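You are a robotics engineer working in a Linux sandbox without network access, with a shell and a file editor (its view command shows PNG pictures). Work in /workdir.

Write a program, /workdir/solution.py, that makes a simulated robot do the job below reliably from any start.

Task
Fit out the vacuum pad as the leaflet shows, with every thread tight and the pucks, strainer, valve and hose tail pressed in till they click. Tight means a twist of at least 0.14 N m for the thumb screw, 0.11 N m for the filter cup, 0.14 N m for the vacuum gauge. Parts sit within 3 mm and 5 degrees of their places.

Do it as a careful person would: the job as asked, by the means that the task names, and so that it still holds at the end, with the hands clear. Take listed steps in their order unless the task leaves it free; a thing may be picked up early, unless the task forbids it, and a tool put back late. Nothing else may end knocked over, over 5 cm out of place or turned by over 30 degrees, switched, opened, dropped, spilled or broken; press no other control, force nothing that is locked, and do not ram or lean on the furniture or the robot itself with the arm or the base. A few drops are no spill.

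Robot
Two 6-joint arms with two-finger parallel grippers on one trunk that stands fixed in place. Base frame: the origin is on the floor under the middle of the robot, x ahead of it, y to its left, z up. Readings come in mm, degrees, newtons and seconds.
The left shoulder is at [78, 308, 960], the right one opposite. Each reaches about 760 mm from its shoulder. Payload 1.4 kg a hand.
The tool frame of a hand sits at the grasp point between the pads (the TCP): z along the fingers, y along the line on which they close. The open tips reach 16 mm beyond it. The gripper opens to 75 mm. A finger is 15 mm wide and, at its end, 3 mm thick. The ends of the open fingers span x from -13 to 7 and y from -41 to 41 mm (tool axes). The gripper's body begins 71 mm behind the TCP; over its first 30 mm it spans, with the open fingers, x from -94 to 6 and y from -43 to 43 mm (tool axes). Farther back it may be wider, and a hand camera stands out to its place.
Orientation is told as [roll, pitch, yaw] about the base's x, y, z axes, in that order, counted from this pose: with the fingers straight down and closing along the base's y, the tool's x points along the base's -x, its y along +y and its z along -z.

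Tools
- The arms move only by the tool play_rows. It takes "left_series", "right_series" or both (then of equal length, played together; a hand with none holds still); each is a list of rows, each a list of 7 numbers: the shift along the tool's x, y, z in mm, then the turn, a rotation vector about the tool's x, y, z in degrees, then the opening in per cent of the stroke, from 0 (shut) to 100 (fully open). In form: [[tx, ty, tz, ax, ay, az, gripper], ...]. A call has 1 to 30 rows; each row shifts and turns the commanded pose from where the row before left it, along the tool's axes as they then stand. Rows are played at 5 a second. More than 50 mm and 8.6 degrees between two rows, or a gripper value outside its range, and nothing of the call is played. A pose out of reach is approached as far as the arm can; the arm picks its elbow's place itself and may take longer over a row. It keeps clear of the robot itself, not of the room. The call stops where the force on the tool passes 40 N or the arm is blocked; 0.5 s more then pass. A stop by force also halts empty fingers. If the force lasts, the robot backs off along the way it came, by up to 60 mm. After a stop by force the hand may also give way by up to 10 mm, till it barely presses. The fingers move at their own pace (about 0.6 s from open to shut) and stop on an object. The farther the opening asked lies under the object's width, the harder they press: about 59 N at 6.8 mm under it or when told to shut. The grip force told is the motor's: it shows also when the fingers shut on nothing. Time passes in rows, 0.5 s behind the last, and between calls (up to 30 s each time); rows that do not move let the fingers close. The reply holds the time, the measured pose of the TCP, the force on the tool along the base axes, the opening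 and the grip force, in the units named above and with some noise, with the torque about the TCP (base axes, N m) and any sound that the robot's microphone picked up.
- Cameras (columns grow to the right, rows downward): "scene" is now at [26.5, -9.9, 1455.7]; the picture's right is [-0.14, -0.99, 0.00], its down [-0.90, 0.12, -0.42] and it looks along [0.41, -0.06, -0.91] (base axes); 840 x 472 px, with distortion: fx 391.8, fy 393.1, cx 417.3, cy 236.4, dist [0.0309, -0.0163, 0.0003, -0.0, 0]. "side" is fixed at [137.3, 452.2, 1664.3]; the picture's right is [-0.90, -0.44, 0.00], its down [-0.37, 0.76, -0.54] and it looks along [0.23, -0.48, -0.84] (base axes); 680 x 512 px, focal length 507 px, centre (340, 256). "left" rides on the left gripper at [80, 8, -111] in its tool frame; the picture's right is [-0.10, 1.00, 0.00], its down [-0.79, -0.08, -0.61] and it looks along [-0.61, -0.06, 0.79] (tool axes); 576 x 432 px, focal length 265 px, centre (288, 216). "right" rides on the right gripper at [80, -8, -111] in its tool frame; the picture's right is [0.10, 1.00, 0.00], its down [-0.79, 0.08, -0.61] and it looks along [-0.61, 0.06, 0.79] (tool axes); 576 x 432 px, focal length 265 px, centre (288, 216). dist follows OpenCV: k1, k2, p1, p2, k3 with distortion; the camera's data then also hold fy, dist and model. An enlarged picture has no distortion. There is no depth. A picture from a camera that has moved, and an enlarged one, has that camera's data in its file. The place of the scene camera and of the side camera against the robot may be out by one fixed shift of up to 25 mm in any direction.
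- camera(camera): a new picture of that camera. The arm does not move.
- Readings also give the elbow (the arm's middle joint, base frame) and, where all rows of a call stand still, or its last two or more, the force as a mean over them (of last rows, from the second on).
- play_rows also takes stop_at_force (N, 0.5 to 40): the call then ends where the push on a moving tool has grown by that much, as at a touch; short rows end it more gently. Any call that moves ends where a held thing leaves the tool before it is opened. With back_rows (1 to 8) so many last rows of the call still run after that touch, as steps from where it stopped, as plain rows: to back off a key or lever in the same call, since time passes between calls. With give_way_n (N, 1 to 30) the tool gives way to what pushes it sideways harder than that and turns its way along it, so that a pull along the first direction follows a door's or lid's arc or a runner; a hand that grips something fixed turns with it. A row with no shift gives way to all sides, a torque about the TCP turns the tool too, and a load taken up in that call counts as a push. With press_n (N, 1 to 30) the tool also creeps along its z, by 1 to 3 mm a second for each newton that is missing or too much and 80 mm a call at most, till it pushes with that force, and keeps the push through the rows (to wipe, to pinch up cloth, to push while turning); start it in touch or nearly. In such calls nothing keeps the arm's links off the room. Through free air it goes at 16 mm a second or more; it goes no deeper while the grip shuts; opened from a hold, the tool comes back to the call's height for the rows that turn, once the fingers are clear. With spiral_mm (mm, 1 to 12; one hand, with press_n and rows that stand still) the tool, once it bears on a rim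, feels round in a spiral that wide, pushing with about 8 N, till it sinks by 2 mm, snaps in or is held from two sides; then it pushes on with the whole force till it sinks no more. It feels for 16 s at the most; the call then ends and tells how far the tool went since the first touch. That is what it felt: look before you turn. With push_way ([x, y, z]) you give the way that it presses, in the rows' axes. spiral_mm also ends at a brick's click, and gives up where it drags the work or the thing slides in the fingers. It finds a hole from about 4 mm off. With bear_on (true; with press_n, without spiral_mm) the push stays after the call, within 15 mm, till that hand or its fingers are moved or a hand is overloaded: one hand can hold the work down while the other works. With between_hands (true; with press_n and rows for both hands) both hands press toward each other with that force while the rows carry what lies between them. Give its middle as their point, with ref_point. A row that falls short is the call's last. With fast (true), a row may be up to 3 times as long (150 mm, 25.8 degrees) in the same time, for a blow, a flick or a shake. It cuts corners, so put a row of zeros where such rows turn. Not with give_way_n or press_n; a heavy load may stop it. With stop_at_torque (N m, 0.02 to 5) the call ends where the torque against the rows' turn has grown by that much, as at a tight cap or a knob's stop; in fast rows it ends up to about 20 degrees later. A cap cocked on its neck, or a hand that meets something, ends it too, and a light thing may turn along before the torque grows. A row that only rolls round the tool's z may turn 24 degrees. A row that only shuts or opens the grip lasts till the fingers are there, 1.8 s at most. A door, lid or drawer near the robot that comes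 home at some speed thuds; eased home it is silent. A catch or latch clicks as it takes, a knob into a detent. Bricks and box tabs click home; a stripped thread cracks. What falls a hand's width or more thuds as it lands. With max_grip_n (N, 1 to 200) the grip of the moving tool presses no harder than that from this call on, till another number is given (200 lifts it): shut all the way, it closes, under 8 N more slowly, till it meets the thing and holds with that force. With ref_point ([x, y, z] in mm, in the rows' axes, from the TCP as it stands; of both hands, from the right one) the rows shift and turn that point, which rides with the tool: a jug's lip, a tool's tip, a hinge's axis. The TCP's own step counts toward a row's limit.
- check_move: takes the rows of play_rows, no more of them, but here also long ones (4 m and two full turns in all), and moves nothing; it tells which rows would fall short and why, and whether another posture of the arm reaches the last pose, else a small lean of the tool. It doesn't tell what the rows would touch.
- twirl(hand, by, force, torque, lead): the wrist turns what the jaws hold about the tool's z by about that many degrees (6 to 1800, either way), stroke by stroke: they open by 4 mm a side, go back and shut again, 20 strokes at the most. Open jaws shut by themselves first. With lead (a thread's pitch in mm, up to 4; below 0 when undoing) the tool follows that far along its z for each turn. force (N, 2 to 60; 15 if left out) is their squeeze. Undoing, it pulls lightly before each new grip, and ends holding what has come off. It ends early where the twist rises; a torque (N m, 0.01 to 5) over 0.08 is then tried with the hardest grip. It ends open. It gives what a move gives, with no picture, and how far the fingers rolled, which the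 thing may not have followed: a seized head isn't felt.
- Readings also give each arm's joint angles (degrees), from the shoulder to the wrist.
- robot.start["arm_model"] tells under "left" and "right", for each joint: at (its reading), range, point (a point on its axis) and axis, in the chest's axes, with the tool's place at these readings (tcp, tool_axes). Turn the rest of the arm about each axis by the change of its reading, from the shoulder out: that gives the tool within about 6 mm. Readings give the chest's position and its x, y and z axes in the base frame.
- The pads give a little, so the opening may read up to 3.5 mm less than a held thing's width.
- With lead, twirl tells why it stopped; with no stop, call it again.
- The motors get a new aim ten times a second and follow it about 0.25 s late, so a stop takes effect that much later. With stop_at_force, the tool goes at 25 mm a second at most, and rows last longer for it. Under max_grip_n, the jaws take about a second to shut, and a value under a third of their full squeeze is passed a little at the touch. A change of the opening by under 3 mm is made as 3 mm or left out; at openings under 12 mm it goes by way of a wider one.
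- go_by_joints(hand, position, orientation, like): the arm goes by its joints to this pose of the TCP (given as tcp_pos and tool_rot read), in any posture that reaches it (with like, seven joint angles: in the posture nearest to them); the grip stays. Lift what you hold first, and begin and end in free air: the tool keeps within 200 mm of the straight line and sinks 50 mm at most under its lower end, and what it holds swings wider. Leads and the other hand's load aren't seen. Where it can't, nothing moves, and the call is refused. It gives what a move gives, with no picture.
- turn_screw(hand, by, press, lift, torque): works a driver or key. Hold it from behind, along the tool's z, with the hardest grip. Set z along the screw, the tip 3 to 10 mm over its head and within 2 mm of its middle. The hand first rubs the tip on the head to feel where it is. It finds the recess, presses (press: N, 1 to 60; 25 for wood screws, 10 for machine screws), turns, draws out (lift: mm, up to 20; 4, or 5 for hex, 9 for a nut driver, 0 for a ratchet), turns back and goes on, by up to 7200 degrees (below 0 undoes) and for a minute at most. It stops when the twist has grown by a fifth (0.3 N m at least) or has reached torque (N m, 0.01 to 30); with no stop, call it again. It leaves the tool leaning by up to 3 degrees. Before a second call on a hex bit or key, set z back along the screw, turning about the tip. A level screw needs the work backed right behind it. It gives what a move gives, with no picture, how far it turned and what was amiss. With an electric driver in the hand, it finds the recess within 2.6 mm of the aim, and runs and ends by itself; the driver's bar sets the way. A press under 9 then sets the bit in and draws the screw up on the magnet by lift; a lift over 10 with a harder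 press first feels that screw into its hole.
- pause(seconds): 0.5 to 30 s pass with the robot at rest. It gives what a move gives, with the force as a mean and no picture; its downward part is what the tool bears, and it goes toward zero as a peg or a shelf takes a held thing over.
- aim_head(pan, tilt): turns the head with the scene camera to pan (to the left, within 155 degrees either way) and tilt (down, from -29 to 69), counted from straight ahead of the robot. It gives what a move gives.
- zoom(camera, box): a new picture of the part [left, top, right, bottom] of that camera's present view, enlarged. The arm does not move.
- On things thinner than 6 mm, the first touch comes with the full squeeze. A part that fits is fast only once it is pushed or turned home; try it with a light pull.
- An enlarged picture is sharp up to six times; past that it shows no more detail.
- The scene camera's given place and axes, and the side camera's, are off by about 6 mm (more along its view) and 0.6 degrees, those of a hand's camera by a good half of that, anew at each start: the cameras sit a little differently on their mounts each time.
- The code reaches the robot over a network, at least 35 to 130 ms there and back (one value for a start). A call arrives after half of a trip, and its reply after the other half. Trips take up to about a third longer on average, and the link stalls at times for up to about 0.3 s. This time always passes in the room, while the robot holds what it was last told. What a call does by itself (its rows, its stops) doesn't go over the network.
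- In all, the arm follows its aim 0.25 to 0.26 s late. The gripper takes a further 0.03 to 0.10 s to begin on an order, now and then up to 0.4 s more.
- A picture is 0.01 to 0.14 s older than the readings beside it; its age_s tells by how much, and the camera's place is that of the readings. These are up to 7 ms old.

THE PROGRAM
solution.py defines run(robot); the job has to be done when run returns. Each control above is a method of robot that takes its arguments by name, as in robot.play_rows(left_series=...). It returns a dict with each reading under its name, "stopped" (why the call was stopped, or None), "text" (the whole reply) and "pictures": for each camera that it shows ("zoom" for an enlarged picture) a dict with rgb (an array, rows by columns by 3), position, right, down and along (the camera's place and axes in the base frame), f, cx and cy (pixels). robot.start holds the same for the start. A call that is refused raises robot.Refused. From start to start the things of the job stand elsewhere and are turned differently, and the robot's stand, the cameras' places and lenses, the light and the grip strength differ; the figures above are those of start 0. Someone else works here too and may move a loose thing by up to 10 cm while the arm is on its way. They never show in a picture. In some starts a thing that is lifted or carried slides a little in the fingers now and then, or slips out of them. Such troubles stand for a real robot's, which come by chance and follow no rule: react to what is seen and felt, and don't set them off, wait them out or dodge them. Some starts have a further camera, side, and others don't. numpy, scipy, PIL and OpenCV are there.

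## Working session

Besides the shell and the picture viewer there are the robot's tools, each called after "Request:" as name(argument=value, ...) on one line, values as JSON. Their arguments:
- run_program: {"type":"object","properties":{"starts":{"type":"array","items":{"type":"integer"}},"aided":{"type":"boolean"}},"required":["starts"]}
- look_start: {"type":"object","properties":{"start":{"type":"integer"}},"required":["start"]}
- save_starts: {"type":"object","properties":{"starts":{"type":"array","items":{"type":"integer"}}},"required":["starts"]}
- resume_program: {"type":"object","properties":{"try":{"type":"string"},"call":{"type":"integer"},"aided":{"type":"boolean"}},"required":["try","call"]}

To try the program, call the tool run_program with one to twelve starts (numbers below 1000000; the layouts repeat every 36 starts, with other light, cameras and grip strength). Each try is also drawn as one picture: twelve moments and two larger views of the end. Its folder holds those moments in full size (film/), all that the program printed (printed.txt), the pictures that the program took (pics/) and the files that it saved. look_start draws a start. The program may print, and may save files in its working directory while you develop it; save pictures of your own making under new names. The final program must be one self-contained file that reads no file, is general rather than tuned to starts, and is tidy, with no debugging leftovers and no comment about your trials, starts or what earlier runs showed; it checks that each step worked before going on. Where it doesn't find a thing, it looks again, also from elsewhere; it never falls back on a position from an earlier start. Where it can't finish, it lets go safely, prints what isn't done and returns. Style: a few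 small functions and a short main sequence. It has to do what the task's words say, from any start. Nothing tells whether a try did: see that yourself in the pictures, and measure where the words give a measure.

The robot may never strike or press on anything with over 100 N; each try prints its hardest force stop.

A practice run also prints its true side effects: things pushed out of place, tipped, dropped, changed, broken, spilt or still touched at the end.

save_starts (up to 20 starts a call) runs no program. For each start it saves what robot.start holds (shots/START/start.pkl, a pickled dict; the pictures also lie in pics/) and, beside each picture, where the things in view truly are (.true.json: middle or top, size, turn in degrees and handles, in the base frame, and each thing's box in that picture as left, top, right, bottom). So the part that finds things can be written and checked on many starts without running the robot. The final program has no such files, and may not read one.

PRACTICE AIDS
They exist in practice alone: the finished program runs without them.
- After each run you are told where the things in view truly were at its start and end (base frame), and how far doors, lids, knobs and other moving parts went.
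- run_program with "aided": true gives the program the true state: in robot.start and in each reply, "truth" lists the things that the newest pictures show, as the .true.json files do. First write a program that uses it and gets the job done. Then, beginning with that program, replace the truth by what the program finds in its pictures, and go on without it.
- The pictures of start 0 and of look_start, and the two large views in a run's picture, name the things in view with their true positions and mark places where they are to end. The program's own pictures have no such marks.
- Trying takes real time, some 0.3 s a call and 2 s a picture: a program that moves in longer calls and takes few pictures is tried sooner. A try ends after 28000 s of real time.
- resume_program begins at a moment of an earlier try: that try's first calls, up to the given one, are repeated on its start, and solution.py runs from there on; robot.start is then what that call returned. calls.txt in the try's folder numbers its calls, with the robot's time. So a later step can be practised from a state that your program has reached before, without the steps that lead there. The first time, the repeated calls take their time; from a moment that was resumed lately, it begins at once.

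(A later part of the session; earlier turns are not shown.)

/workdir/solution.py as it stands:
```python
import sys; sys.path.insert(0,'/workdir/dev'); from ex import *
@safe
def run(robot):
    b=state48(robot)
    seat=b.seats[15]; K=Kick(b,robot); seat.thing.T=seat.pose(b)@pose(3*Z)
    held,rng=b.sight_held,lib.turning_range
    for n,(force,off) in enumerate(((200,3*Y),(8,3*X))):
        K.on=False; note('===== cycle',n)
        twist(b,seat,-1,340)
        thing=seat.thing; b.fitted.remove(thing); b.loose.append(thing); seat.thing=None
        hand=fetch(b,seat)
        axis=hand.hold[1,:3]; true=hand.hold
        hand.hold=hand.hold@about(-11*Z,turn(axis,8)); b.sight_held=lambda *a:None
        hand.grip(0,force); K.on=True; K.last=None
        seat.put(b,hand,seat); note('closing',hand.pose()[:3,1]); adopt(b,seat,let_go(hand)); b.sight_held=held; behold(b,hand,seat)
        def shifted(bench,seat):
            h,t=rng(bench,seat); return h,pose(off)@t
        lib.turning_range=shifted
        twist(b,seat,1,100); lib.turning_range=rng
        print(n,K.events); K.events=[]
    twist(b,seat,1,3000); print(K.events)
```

```bash
cd /workdir; cp dev/final.py solution.py; ls src dev | head -100; wc -l src/*
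```

```text
dev:
__pycache__
a.txt
a1.py
a2.py
b.txt
cal.pkl
cal2.pkl
cal_1.0.pkl
cal_1.0.pkl2
cal_2.2.pkl
cal_2.2.pkl2
ck
conv.py
cu.py
dbg.py
dims.py
drv_rollAC.py
ed.py
endpics.py
ex.py
ex_old.py
fg.py
final.py
final_055.py
final_061.py
final_068.py
final_071.py
final_076.py
final_078.py
fp.py
gm.py
gp.py
hr.py
kin.py
last_selfcontained.py
lf.py
lib.py
lim.py
looks.py
ls.py
micro.py
p1.py
p2.py
p3.py
p4.py
p70.py
p71.py
p72.py
p80.py
p81.py
p82.py
p83.py
p84.py
p_a.py
p_b.py
p_c.py
p_d.py
p_e.py
p_f.py
p_g.py
ph1.py
ph1_a.pkl
ph1_b.pkl
ph2.py
ph3.py
ph3_0.pkl
ph3_1.pkl
ph4.py
ph5.py
ph6.py
ph7.py
ph7_0.pkl
ph7_1.pkl
ph8.py
ph9.py
ph_a.txt
pk.py
probe.py
q1.py
q2.py
q3.py
q4.py
r1.py
r2.py
r3.py
r4.py
r5.py
r6.py
r7.py
r8.py
roll1.py
roll2.py
roll3.py
sb.py
sheet.py
src_057
src_058
src_059
src_068
   132 src/a_geometry.py
   269 src/b_shapes.py
   233 src/c_vision.py
   191 src/d_survey.py
   255 src/e_arm.py
   227 src/f_plan.py
   271 src/g_bench.py
   635 src/h_skills.py
   131 src/i_main.py
  2344 total
```

```bash
cd /workdir; cat src/f_plan*; cat src/g_bench*
```

```text
# ---------------------------------------------------------------- choosing grasps

HOVER = 45  # how far above a grasp the hand arrives and leaves
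RESTAGE = 10  # the cost of setting a part down to take it anew, on the scale of the costs below
ROOM_COSTS = np.array([np.inf, 9, 5, 2.5, 1, 0])
SPINS, HALF_TURNS = turn(Z, np.arange(0, 360, 15)), turn(np.vstack([np.zeros(3), Z, X, Y]), 180)
ROUND = {  # heights and widths at which the fingers may close on the round parts, the best first
    "puck": [(4, 20), (-6, 6)], "strainer": [(4, 19), (-5, 11)], "screw": [(26, 22), (8, 13)], "gauge": [(21, 42)],
    "hose tail": [(7, 15), (25, 8.4)], "valve": [(23, 20), (8, 16)], "cartridge": [(17, 18)], "cup": [(28, 36)],
}
Grasp = collections.namedtuple("Grasp", "cost effort hand tool width opening")
Push = collections.namedtuple("Push", "cost hand tool shift")
Grips = collections.namedtuple("Grips", "T width cost")  # tool poses in a part's frame


def symmetries(kind):
    if kind == "cartridge":
        return np.vstack([SPINS, SPINS @ about(12 * Z, turn(X, 180))])
    return SPINS if kind in ROUND else HALF_TURNS[:{"manifold": 1, "fence": 2}.get(kind, 4)]


def waists(kind):
    """Where the fingers may close on a part: a frame whose y is their way, the width, a cost, the pitches about y."""
    shape, around, above = SHAPES[kind], np.arange(-180, 180, 10), np.arange(-50, 51, 10)
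    if kind in ROUND:
        return ([(pose(height * Z), width, rank, around) for rank, (height, width) in enumerate(ROUND[kind])]
                + [(T, np.ptp(shape.corners[:, 2]), 5, [90]) for T in pose(shape.middle) @ turn(X, [90, -90])])
    if kind == "manifold":
        return [(pose([x, 0, 18]) @ T, 36, abs(x) / 15, above) for x in (-32, -20, 18, 30) for T in HALF_TURNS[:2]]
    if kind == "fence":
        return [(pose([x, 0, 27]), 16, abs(x) / 20, above) for x in range(-50, 51, 25)]
    places = shape.radius * np.array([-0.6, -0.3, 0, 0.3, 0.6])
    return [(pose(x * X) @ turn(X, roll) @ pose(height * Z), width, abs(x) / 15, above)
            for x in places for roll, width, height in ((0, 12, 3.5), (90, 13, 5.5))]


@functools.cache
def grips_for(kind):
    """The grips on a part in which the fingers touch nothing of it but the waist."""
    found, profile = [], np.array(FINGER[::-1]).T
    for (frame, width, cost, pitches), (depth, risk), aside in itertools.product(
            waists(kind), ((2, 3), (4, 1), (7, 0.2), (11, 0)), (-3, 0, 3)):
        for T in frame @ turn(Y, pitches) @ pose(axes=DOWN) @ pose([aside, 0, depth - 16]):
            x, y, z = carry(inv(T), SHAPES[kind].skin).T
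            if not ((z < 18) & (x < 8) & (x > np.interp(z, *profile[:2]) - 2) & (abs(y) > width / 2 + 0.5)).any():
                found.append((T, width, cost + risk + abs(aside) / 3))
    return Grips(*map(np.array, zip(*found)))


def hover(tools, height=HOVER):
    """Tool poses drawn back upward in the plane of the fingers."""
    across = tools[..., :3, 1]
    return pose(height * unit(Z - across * across[..., 2:])) @ tools


def tool_costs(hand, tools, widths, relief):
    """How awkward each tool pose is with the fingers at these widths; infinite where it can't be taken."""
    margin = np.minimum(hand.reach(tools)[1], hand.reach(hover(tools))[1] + 2)
    points, fine = hand_skin(*widths), np.flatnonzero(margin > 1)
    fine = fine[relief.room(tools[fine], points[ConvexHull(points).vertices[::2]]) > 0]
    costs = np.full(len(tools), np.inf)
    costs[fine] = ROOM_COSTS[relief.room(tools[fine], points)] + 14 / (margin[fine] + 1)
    for setback in hand.setbacks:
        costs[fine] += 4 * np.exp(-(norm(tools[fine, :3, 3] - setback[:3, 3], axis=1) / 60) ** 2
                                  - (norm(tools[fine, :3, :3] - setback[:3, :3], axis=(1, 2)) / 0.6) ** 2)
    return costs + (angle_between(tools[:, :3, 2], -Z) / 25) ** 2


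def ways(hand, kind, grips, places, relief, slack, slant=0.36):
    """For each place of a part and each grip, the cost and the tool pose of the best way to have it there.

    The fingers open by slack, and their way may be out of level by slant."""
    held = symmetries(kind)[:, None] @ grips.T
    rise = np.tensordot(places[:, 2, :3], held[..., :3, 1:3], (1, 2))
    place, spin, grip = np.nonzero((abs(rise[..., 0]) < slant) & (rise[..., 1] < -0.3) & np.isfinite(grips.cost))
    costs = np.full(rise.shape[:3], np.inf)
    for width in np.unique(grips.width[grip]):
        index = tuple(column[grips.width[grip] == width] for column in (place, spin, grip))
        tools = places[index[0]] @ held[index[1:]]
        costs[index] = tool_costs(hand, tools, (width, width + slack), relief) + 8 * abs(tools[:, 2, 1])
    return costs.min(1), lambda place, grip: places[place] @ held[costs[place, :, grip].argmin(), grip]


def squared(thing):
    """A part's pose as level fingers will have it; they roll a strip onto its nearest face."""
    roll = np.degrees(np.arctan2(*thing.T[2, 1:3]))
    return thing.T @ turn(X, (45 - (roll + 45) % 90) * ("strip" in thing.kind))


def levelled(thing):
    """The same, and a round part is spun about its axis until its y is level."""
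    if thing.kind not in ROUND:
        return squared(thing)
    x, y, z = thing.T[:3, 2]
    return pose(thing.T[:3, 3]) @ turn(Z, np.degrees(np.arctan2(y, x))) @ turn(Y, np.degrees(np.arccos(min(z, 1))))


def lay_downs(kind):
    """Ways to set a part down: its attitude as the fingers open, the one it comes to rest in, and how far that is."""
    if "strip" in kind:
        return [(turn(X, roll), turn(X, rest), abs(roll - rest)) for roll, rest in ((0, 0), (30, 0), (-30, 0), (90, 90))]
    if kind not in ROUND:
        return [(np.eye(4), np.eye(4), 0)]
    rests = PARTS[kind].rests + [0] * (kind in ("cartridge", "cup"))
    return [(turn(Y, tilt), turn(Y, rest), abs(tilt - rest)) for rest in rests for tilt in {0, rest, rest + 12}]


TIP_SIDES = np.array([side for z, half, back in ((14, 3.3, -8), (7, 4.3, -14), (-6, 6.1, -26)) for side in (
    ([0, 0.99, 0.14], [0, half, z]), ([0, -0.99, 0.14], [0, -half, z]), (X, [6, 0, z]), ([-0.73, 0, 0.68], [back, 0, z]))])


def behind(thing, heading, random, count=2500):
    """Tool poses with a side of the shut fingers just behind a part, to push it along the heading, and how ill each does."""
    attitudes = turn(random.normal(0, 38, (count, 3)) * [1, 1, 0]) @ turn(Z, random.uniform(0, 360, count)) @ pose(axes=DOWN)
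    normals, spots = np.moveaxis(TIP_SIDES[random.integers(len(TIP_SIDES), size=count)], 1, 0)
    x, y, z = carry(attitudes, normals[:, None])[:, 0].T
    askew = random.uniform(-20, 20, count)
    attitudes = turn(Z, np.degrees(np.arctan2(heading[1], heading[0]) - np.arctan2(y, x)) + askew) @ attitudes
    points = carry(thing.T, thing.shape.skin) - thing.middle()
    points = points[abs(points @ np.cross(Z, heading)) < 6]
    ahead = carry(attitudes, normals[:, None])[:, 0] @ points.T
    weights = np.exp(ahead.min(1, keepdims=True) - ahead)
    touch = thing.middle() + weights @ points / weights.sum(1, keepdims=True)
    fine = (z < 0.2) & (z > -0.93) & (attitudes[:, 2, 2] < -0.25)
    return (pose(touch - 7 * heading) @ attitudes @ pose(-spots))[fine], (4 * z ** 2 + (askew / 15) ** 2 + (spots[:, 2] > 10))[fine]


class Route:
    """The ways of a part to its goal, straight or by way of a free spot where it is taken anew."""

    def __init__(self, hands, kind, goal, relief, spots):
        self.hands, self.kind, self.goal, self.relief, self.spots = hands, kind, goal, relief, spots

    def straight(self, hand, grips):
        """For each grip the cost of ending at the goal, and a function that gives the tool pose there."""
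        if self.goal is None:
            return np.full(len(grips.T), np.inf), None
        costs, tool = ways(hand, self.kind, grips, self.goal[None], self.relief, 7, 0.1)
        slant = angle_between(grips.T[:, :3, 2], -Z)
        grazing = angle_between(grips.T[:, :3, :3] @ hand.mount[:3, 3], Z) * (self.kind not in ("cartridge", "long strip", "short strip"))
        costs = costs[0] + (np.minimum(slant, 180 - slant) / 22) ** 2 + (np.maximum(grazing - 60, 0) / 12) ** 2
        return costs, lambda grip: tool(0, grip)

    def stops(self):
        """Poses in which the part may be set down, those it then rests in, and the cost of going on from there."""
        shape, grips, downs, rests, costs = SHAPES[self.kind], grips_for(self.kind), [], [], []
        moves = (pose(self.spots)[:, None] @ turn(Z, np.arange(0, 360, 30))).reshape(-1, 4, 4)
        for *attitude, fall in lay_downs(self.kind):
            down, rest = (moves @ pose(-carry(T, shape.middle) * [1, 1, 0] - carry(T, shape.corners)[:, 2].min() * Z) @ T
                          for T in attitude)
            ground = self.relief.under(carry(rest, shape.skin)) - moves[:, None, 2, 3:]
            flat = (ground[..., -1].max(1) < 2) & ((ground[..., 0] > -2).mean(1) > 0.8)
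            clearance = 1 + fall / 10 * ("strip" in self.kind)
            downs.append(pose(clearance * Z) @ down[flat]), rests.append(rest[flat]), costs.append(np.full(flat.sum(), fall / 6))
        downs, rests, costs = map(np.concatenate, (downs, rests, costs))
        unique, index = np.unique(rests.round(3), axis=0, return_inverse=True)
        onward = 3 * RESTAGE + angle_between(unique[:, :3, 2], Z) / 8 + norm(abs(unique[:, :2, 3]) - [370, 300], axis=1) / 40
        for hand in self.hands:
            ending = grips.cost + self.straight(hand, grips)[0]
            best = np.argsort(ending)[:90]
            wanted = Grips(grips.T[best], grips.width[best], ending[best])
            onward = np.minimum(onward, (ways(hand, self.kind, wanted, unique, self.relief, 12)[0] + wanted.cost).min(1))
        return downs, rests, RESTAGE + costs + onward[index.ravel()]

    def by_stop(self, hand, grips):
        """For each grip the cost of the way by a stop, and a function that gives the tool pose and the rest there."""
        downs, rests, onward = self.stops
        costs, tool = ways(hand, self.kind, grips, downs, self.relief, 7, 0.9 if "strip" in self.kind else 0.36)
        costs = costs + onward[:, None]
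        return costs.min(0, initial=np.inf), lambda grip: (tool(costs[:, grip].argmin(), grip), rests[costs[:, grip].argmin()])

    def grasp(self, thing, relief, random):
        """The best way to take a part up: its cost, the hand, the tool pose, the width and the opening; or None."""
        grips, place, starts = grips_for(self.kind), levelled(thing)[None], []
        for hand, slack in itertools.product(self.hands, (16, 7)):
            costs, tool = ways(hand, self.kind, grips, place, relief, slack)
            starts.append((hand, slack, costs[0] + grips.cost + 20 / slack + random.uniform(0, 0.6, len(grips.T)), tool))
        onward = {hand: self.straight(hand, grips)[0] for hand in self.hands}
        least = {hand: np.min([costs for other, _, costs, _ in starts if other is hand], 0) for hand in self.hands}
        direct = min((least[hand] + onward[hand]).min() for hand in self.hands)
        for hand in self.hands:
            if least[hand].min() + RESTAGE + 8 < direct:
                best = np.argsort(least[hand] + 100 * np.maximum(least[hand] - least[hand].min() - 14, 0))[:120]
                wanted = Grips(grips.T[best], grips.width[best], least[hand][best])
                onward[hand][best] = np.minimum(onward[hand][best], self.by_stop(hand, wanted)[0])
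        hand, slack, costs, tool = min(starts, key=lambda start: (start[2] + onward[start[0]]).min())
        grip = (costs + onward[hand]).argmin()
        cost, width = costs[grip] + onward[hand][grip], grips.width[grip]
        return Grasp(cost, costs[grip], hand, tool(0, grip), width, width + slack) if np.isfinite(cost) else None

    def prospects(self, thing, shifts):
        """Roughly what it would cost to take a part, were it moved by each of the shifts."""
        grips = grips_for(self.kind)
        some = Grips(*(column[::len(grips.T) // 130 + 1] for column in grips))
        places = pose(shifts) @ levelled(thing)
        costs = [40 + abs(norm((thing.middle() + shifts - arm_base(hand.side))[:, :2], axis=1) - 370) / 4 for hand in self.hands]
        for hand in self.hands:
            onward = some.cost + np.minimum(self.straight(hand, some)[0], RESTAGE)
            costs.append((ways(hand, self.kind, some, places, self.relief, 16)[0] + onward).min(1))
        return np.min(costs, 0)

    def push(self, thing, relief, bounds, random):
        """The best way to shove a part over level ground, within bounds, to where it is easier to take; or None."""
        points, middle = carry(thing.T, thing.shape.skin), thing.middle()
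        shifts = SPINS[:, None, :3, 0] * np.arange(5, 221, 5)[:, None]
        free = self.relief.depth(points + shifts[:, :, None]).max(-1) < max(self.relief.depth(points).max(), 0) + 1.5
        free &= abs(self.relief.under(middle + shifts)[..., 0] - self.relief.under(middle)[0]) < 7
        free &= ((middle + shifts >= np.minimum(bounds[0], middle)) & (middle + shifts <= np.maximum(bounds[1], middle))).all(-1)
        shifts, free = shifts[:, 3::4], free.cumprod(1)[:, 3::4] > 0
        hopes, best = np.full(free.shape, np.inf), Push(np.inf, None, None, None)
        hopes[free] = self.prospects(thing, shifts[free]) + norm(shifts[free], axis=1) / 30
        for k in np.argsort(hopes.min(1)):
            if hopes[k].min() + 1 > best.cost:
                break
            tools, flaws = behind(thing, unit(shifts[k, 0]), random)
            for hand in self.hands:
                costs = tool_costs(hand, tools, [0], relief)
                for shift, hope in zip(shifts[k, free[k]], hopes[k]):
                    fine = np.isfinite(costs)
                    costs[fine] = np.maximum(costs[fine], tool_costs(hand, pose(shift) @ tools[fine], [0], self.relief))
                    pick = (costs + flaws).argmin()
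                    if hope + (costs + flaws)[pick] / 2 < best.cost:
                        best = Push(hope + (costs + flaws)[pick] / 2, hand, tools[pick], shift)
        return best if best.hand else None


# ---------------------------------------------------------------- what the robot knows of the table

TABLE_EDGE = 200  # how far the table reaches from the middle of the boards toward the robot


class Bench:
    """The things on the table, in a frame that is tied to the head camera and levelled by the pad."""

    def __init__(self, robot):
        self.link, self.random = Link(robot), np.random.default_rng(0)
        self.hands = [Hand(self.link, name) for name in SIDES]
        self.pad, self.loose, self.fitted, self.doubted = None, [], [], []
        self.upset = False  # whether the table has to be surveyed anew
        self.failures = self.misses = 0  # how often the present step has failed, and how often by a missed grip

    def open(self, pan, tilt):
        """Find the pad, the boards, the leaflet and the parts with the head turned so."""
        for hand in self.hands:
            hand.park()
        self.link.call("aim_head", pan=pan, tilt=tilt)
        self.head = view_of(self.link.call("camera", camera="scene")["pictures"]["scene"])
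        overview, view = self.photograph()
        levelling = about(view.eye, swing(self.pad.T[:3, 2], Z))
        self.head.C = overview.C = view.C = levelling @ view.C
        self.pad.T = levelling @ self.pad.T
        self.table = self.pad.T[2, 3] - PAD_HEIGHT
        middle = self.pad.middle() * [1, 1, 0] + self.table * Z
        self.boards = [find_fixture(view, f"{name} board", middle - 285 * side * Y, [self.pad]) for name, side in SIDES.items()]
        self.centre, self.pad_home = np.mean([board.T[:3, 3] for board in self.boards], 0), self.pad.middle()
        self.leaflet = find_fixture(overview, "leaflet", self.centre + 185 * X, [self.pad])
        self.bounds = self.centre + [[40 - TABLE_EDGE, -520, -99], [300, 520, 99]]  # where a part is safe on the table
        self.view, self.overview = view, overview  # DEBUG
        self.find_parts(view)

    def things(self, *left_out):
        every = [self.pad, *self.boards, self.leaflet, *self.loose, *self.fitted]
        return [thing for thing in every if thing not in left_out and all(thing is not hand.held for hand in self.hands)]

    def relief(self, *left_out):
        return Relief(self.things(*left_out), self.table)

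    def host(self, kind):
        return next(thing for thing in [self.pad, *self.fitted] if thing.kind == kind)

    def move_work(self, move):
        """Move the pad with all that is fitted to it."""
        for thing in self.pad, *self.fitted:
            thing.T = move @ thing.T

    def photograph(self):
        """An overview and a sharp view of the table from the head camera; also finds the pad in them."""
        head = self.head

        def enlarged(pixel, width):
            return view_of(self.link.zoom("scene", np.array(pixel), width, head.size), head.C)

        overview = enlarged(head.centre, head.size[0])
        if self.pad is None:
            self.pad = Thing("pad", spot_pad(overview))
            self.corners = head.project(self.pad.middle() + list(itertools.product((-260, 400), (-560, 560), [-18])))
        low, high = np.maximum(self.corners.min(0), 0), np.minimum(self.corners.max(0), head.size)
        extent = head.size * head.focal / SHARP
        counts = np.ceil((high - low - 8) / (extent - 8)).astype(int)
        middles = itertools.product(*map(np.linspace, low + extent / 2, high - extent / 2, counts))
        view = stitch([enlarged(middle, extent[0]) for middle in middles], overview, SHARP)
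        view.white = overview.white = plate_white(view, self.pad.T)
        if hasattr(self, "table"):
            pad = follow_flat(view, self.pad, self.fitted)
        else:
            pad = refine(view, self.pad, (), 14, (0.5, 0.5, 2), 16, (10, 1))
            pad = refine(view, pad, (), 4, (0.2, 0.2, 0.5), 4, (10, 1))
        self.move_work(pad.T @ inv(self.pad.T))
        return overview, view

    def survey(self):
        """Bring the places of all things up to date with the head camera."""
        for hand in self.hands:
            hand.park(self.relief())
        _, view = self.photograph()
        for board in self.boards:
            board.T = follow_flat(view, board, [self.pad]).T
        ground, known, self.loose = [self.pad, *self.boards, *self.fitted], self.loose, []
        for thing in known:
            seen = locate(view, thing.kind, thing.T[None], 6, ground, (2, 2), 1, self.loose)
            if credit(seen, self.doubted) > PARTS[thing.kind].sure - 0.06:
                self.loose.append(thing if norm(seen.middle() - thing.middle()) < 4 else seen)
        self.find_parts(view)
        self.view = view  # DEBUG
        shot("survey", view, self.things(self.leaflet))  # DEBUG

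    def find_parts(self, view, hidden=(), strictness=0):
        """Look in a view for the parts that are neither fitted nor known to lie somewhere."""
        ground = [self.pad, *self.boards]
        relief = Relief(ground + self.fitted, self.table)
        points = view.on_level(np.mgrid[:view.size[0], :view.size[1]].T, self.table + 5) - self.centre
        free = (points[..., 0] > 5 - TABLE_EDGE) & (points[..., 0] < 330) & (abs(points[..., 1]) < 560)
        free &= ~cover(view, [self.leaflet, *hidden], 5) & (cv2.erode(view.rgb.max(2), np.ones((9, 9))) > 0)
        maps = {name: clue * free for name, clue in clue_maps(view, view.on_level(view.size / 2, self.table)).items()}
        maps["whiter"] *= ~cover(view, [Thing("plate", self.pad.T)], 2)
        for kind, part in PARTS.items():
            for _ in range(part.count - len(of_kind(kind, self.loose + self.fitted))):
                thing = find_part(view, kind, maps, ground, relief, self.loose + self.fitted, self.doubted)
                if thing and thing.quality > strictness * part.sure:
                    self.loose.append(thing)
                    note("found", kind, thing.quality, thing.middle() - self.table * Z, angle_between(thing.T[:3, 2], Z))  # DEBUG

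    def trusted(self):
        """The loose parts but for those that match only poorly and whose kind was lately sought in vain."""
        return [thing for thing in self.loose if thing.quality > PARTS[thing.kind].sure or not of_kind(thing.kind, self.doubted[-3:])]

    def scout(self, kind):
        """Look for a part all over the table with the hands' cameras; poor matches stand only if no good one is found."""
        poor = of_kind(kind, self.loose)
        self.loose = [thing for thing in self.loose if thing not in poor]
        for y, x in itertools.product((-420, -220, 0, 220, 420), (-110, 100)):
            point = self.centre + [x, y, 10]
            hand = self.nearest_hand(point)
            self.find_parts(self.visit(hand, point, 100), hand.fingers(), 1)
            if of_kind(kind, self.loose):
                return
        self.loose += poor
        if not poor:
            raise Trouble(f"no {kind} is to be seen")

    def spots(self, relief, keep_out=0):
        """A few free, level places within easy reach, at least keep_out to the side of the pad's middle."""
        grid = np.mgrid[self.centre[0] - TABLE_EDGE + 60:560:20, -560:561:20, :1].reshape(3, -1).T
        disc = np.vstack([radius * SPINS[:, :3, 0] for radius in (0, 12, 24, 36)])
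        heights = relief.under(grid[:, None] + disc)
        grid[:, 2] = heights[:, 0, 0]
        level = (heights[..., -1].max(1) - heights[..., 0].min(1) < 2) & (grid[:, 2] < self.table + PAD_HEIGHT + 2)
        grid = grid[level & (abs(grid[:, 1] - self.pad.middle()[1]) >= keep_out) & (abs(grid[:, 1] - self.centre[1]) < 520)]
        chosen = []
        for aim in itertools.product((330, 430), (-430, -280, -130, 130, 280, 430), [0]):
            chosen += [norm((grid - aim)[:, :2], axis=1).argmin()] if len(grid) else []
        return grid[np.unique(chosen).astype(int)]

    def route(self, kind, goal, *left_out, keep_out=0):
        relief = self.relief(*left_out)
        return Route(self.hands, kind, goal, relief, self.spots(relief, keep_out))

    def nearest_hand(self, point):
        return min(self.hands, key=lambda hand: norm(point - arm_base(hand.side)))

    def outlooks(self, hand, point, distances, lean, relief):
        """Some tool poses from which the hand's camera sees the point."""
        random, n = self.random, 6000
        leans = turn(random.uniform(-lean, lean, (n, 3)) * [1, 1, 0]) @ turn(Z, random.uniform(-180, 180, n))
        ahead = carry(hand.mount, random.uniform(*distances, (n, 1)) * unit(np.array([0, -0.3, 1])))
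        poses = pose(point) @ leans @ pose(axes=DOWN) @ pose(-ahead)
        poses = poses[hand.reach(poses)[1] > 8][:800]
        return poses[relief.room(pose([10, 0, -25]) @ poses, hand_skin(75)) == len(Relief.MARGINS)]

    def tour(self, hand, point, count, relief):
        """Outlooks on a point that are as unlike each other as may be, in a handy order."""
        poses = self.outlooks(hand, point, (190, 270), 32, relief)
        if len(poses) < count:
            return poses
        q = hand.reach(poses)[0] * [2, 1, 1, 1, 1.5, 0.6]
        chosen = [abs(hand.reach(poses)[0] - hand.joints()).max(1).argmin()]
        while len(chosen) < count:
            chosen.append(np.min([norm(q - q[k], axis=1) for k in chosen], 0).argmax())
        for k in range(1, count):
            chosen[k:] = sorted(chosen[k:], key=lambda other: abs(q[other] - q[chosen[k - 1]]).max())
        return poses[chosen]

    def calibrate(self, hand, board):
        """Learn the arm's errors from its camera's views of the pad and of the board on its side."""
        relief = Relief(self.things(), self.table + 85)
        for _ in range(3):
            hand.forget()
            misses = []
            for fixture, count in (self.pad, 8), (board, 3):
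                for target in self.tour(hand, fixture.middle() + 15 * Z, count, relief):
                    hand.travel(target, relief)
                    view, seen = hand.look(), Thing(fixture.kind, fixture.T)
                    if len(hand.sightings) < 4:
                        view.white = plate_white(view, self.pad.T)
                        seen = search(view, seen, hand.fingers(), 55)
                    seen = refine(view, seen, hand.fingers(), 18, 3, 8, (10, 10))
                    misses.append(norm(seen.middle() - fixture.middle()))
                    if seen.quality > 0.6 and (len(hand.sightings) < 4 or misses[-1] < 12):
                        hand.learn(view, fixture.T @ inv(seen.T) @ view.C)
                        if fixture is self.pad:
                            hand.white = 350 * unit(plate_white(view, seen.T))
            note("calibrated", hand.name, np.array(misses), len(hand.sightings), hand.errors[12:18], (hand.lens.project(carry(hand.mount @ inv(hand.camera_mount()), FINGER_ENDS)) - [dark_peak(hand.lens, p) for p in hand.lens.project(FINGER_ENDS)]).ravel())  # DEBUG
            if len(hand.sightings) > 6 and np.median(misses[4:]) < 5:
                return hand.park(relief)
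        raise Trouble(f"the {hand.name} hand's camera does not make out the pad")

    def use(self, hand):
        """Get the other arm out of the way."""
        for other in self.hands:
            if other is not hand and not other.parked:
                other.park(self.relief())

    def visit(self, hand, point, radius):
        """A close view of what lies within a radius of a point, from as steeply above as the hand can get."""
        relief = self.relief()
        poses = self.outlooks(hand, point, 150 + radius + np.array([0, 40]), 55, relief)
        if not len(poses):
            raise Trouble(f"the place is out of the {hand.name} hand's sight")
        slant = angle_between((poses @ hand.mount)[:, :3, 3] - point, Z)
        way = abs(hand.reach(poses)[0] - hand.joints()).max(1) / (6 + 30 * self.failures)
        self.use(hand)
        hand.travel(poses[(abs(slant - 30).clip(4) + way).argmin()], relief, 60)
        return hand.look(point, radius + 28)

    def around(self, hand, thing):
        """What may hide a thing from the hand's camera."""
        near = [other for other in self.things(thing, self.leaflet)
                if norm(other.middle() - thing.middle()) < other.shape.radius + thing.shape.radius + 15]
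        return hand.fingers() + near

    def confirm(self, hand, view, thing, seen):
        """Take over the pose in which a loose part was seen, or give the part up as lost."""
        note(" substance", substance(view, seen, clue_maps(view, seen.middle()), hand.fingers()))  # DEBUG
        if self.failures < 10:
            seen.quality *= substance(view, seen, clue_maps(view, seen.middle()), hand.fingers())
        note(" seen", thing.kind, seen.quality, seen.shown / seen.shape.radius, seen.middle() - thing.middle(), angle_between(seen.T[:3, 2], Z))  # DEBUG
        fitted = any(other.kind[-5:] == seen.kind[-5:] and other.holds(seen.middle(), 1) for other in self.fitted)
        on_pad = "strip" in seen.kind and self.pad.holds(seen.middle() - 20 * Z, 5)
        if fitted or not convincing(seen, max(min(0.02 * self.failures, 0.1), 0.12 * on_pad)):
            self.loose.remove(thing)
            self.doubted.append(thing)
            raise Trouble(f"the {thing.kind} is not where it was")
        twins = seen.T @ turn(X, [0, 90] if "strip" in thing.kind else [0])
        thing.T, thing.quality = max(twins, key=lambda T: abs(T[:3, 2] @ thing.T[:3, 2])), seen.quality

    def inspect(self, hand, thing):
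        """Make out from close by how a loose part lies."""
        view = self.visit(hand, thing.middle(), thing.shape.radius)
        seen = recognise(view, thing, self.around(hand, thing), self.relief(thing))
        shot("inspect", view, [seen], thing=thing, others=self.around(hand, thing), head=self.view)  # DEBUG
        self.confirm(hand, view, thing, seen)

    def sight_held(self, hand, view):
        """Correct where the held part sits in the fingers, between which it may have turned or slid."""
        held, tool = hand.held, hand.pose()

        def located(pitches, play):
            poses = tool @ about(12 * Z, turn(Y, pitches)) @ hand.hold
            return locate(view, held.kind, poses, 4, hand.fingers(), (1.5, 0.4, 1.5, 0.05, play, 0.2), 2, axes=tool[:3, :3])

        kept, turned = located([0], 0.6), located([0, 5, -5, 10, -10, 17, -17, 25, -25, 34, -34, 44, -44], 5)
        doubt = 0.07 if held.kind in ("puck", "strainer") else 0.04  # a flat disc hardly shows its tilt
        seen = turned if turned.quality > kept.quality + doubt + norm(gap(kept.T, turned.T)[3:]) / 700 else kept
        note(" held", seen.quality, gap(hand.hold, inv(tool) @ seen.T))  # DEBUG
        if seen.quality > 0.4:
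            held.T, hand.hold = seen.T, inv(tool) @ seen.T

    def sight_work(self, hand, kind, point, half=80):
        """A view of a point of the work, in which its pad or manifold and any held part are located again."""
        view, host = hand.look(point, half), self.host(kind)
        others = hand.fingers() + [thing for thing in (*self.fitted, hand.held) if thing and thing is not host]
        for radius, least in (10, 0.55), (30, 0.62), (5, 0.45):
            seen = refine(view, host, others, radius, (0, 0, radius / 12), 0, (3, 3, 1.5, 0.3, 0.3, 0.7))
            note(" work", kind, seen.quality, gap(host.T, seen.T))  # DEBUG
            if seen.quality > least:
                self.move_work(seen.T @ inv(host.T))
                break
        else:
            shot("lost work", view, [seen], others=others)  # DEBUG
            if not self.failures:
                raise Trouble(f"the {kind} is not where it was")
        if hand.held:
            self.sight_held(hand, view)
            shot("aim", view, [host, hand.held], others=others)  # DEBUG
        return view
```

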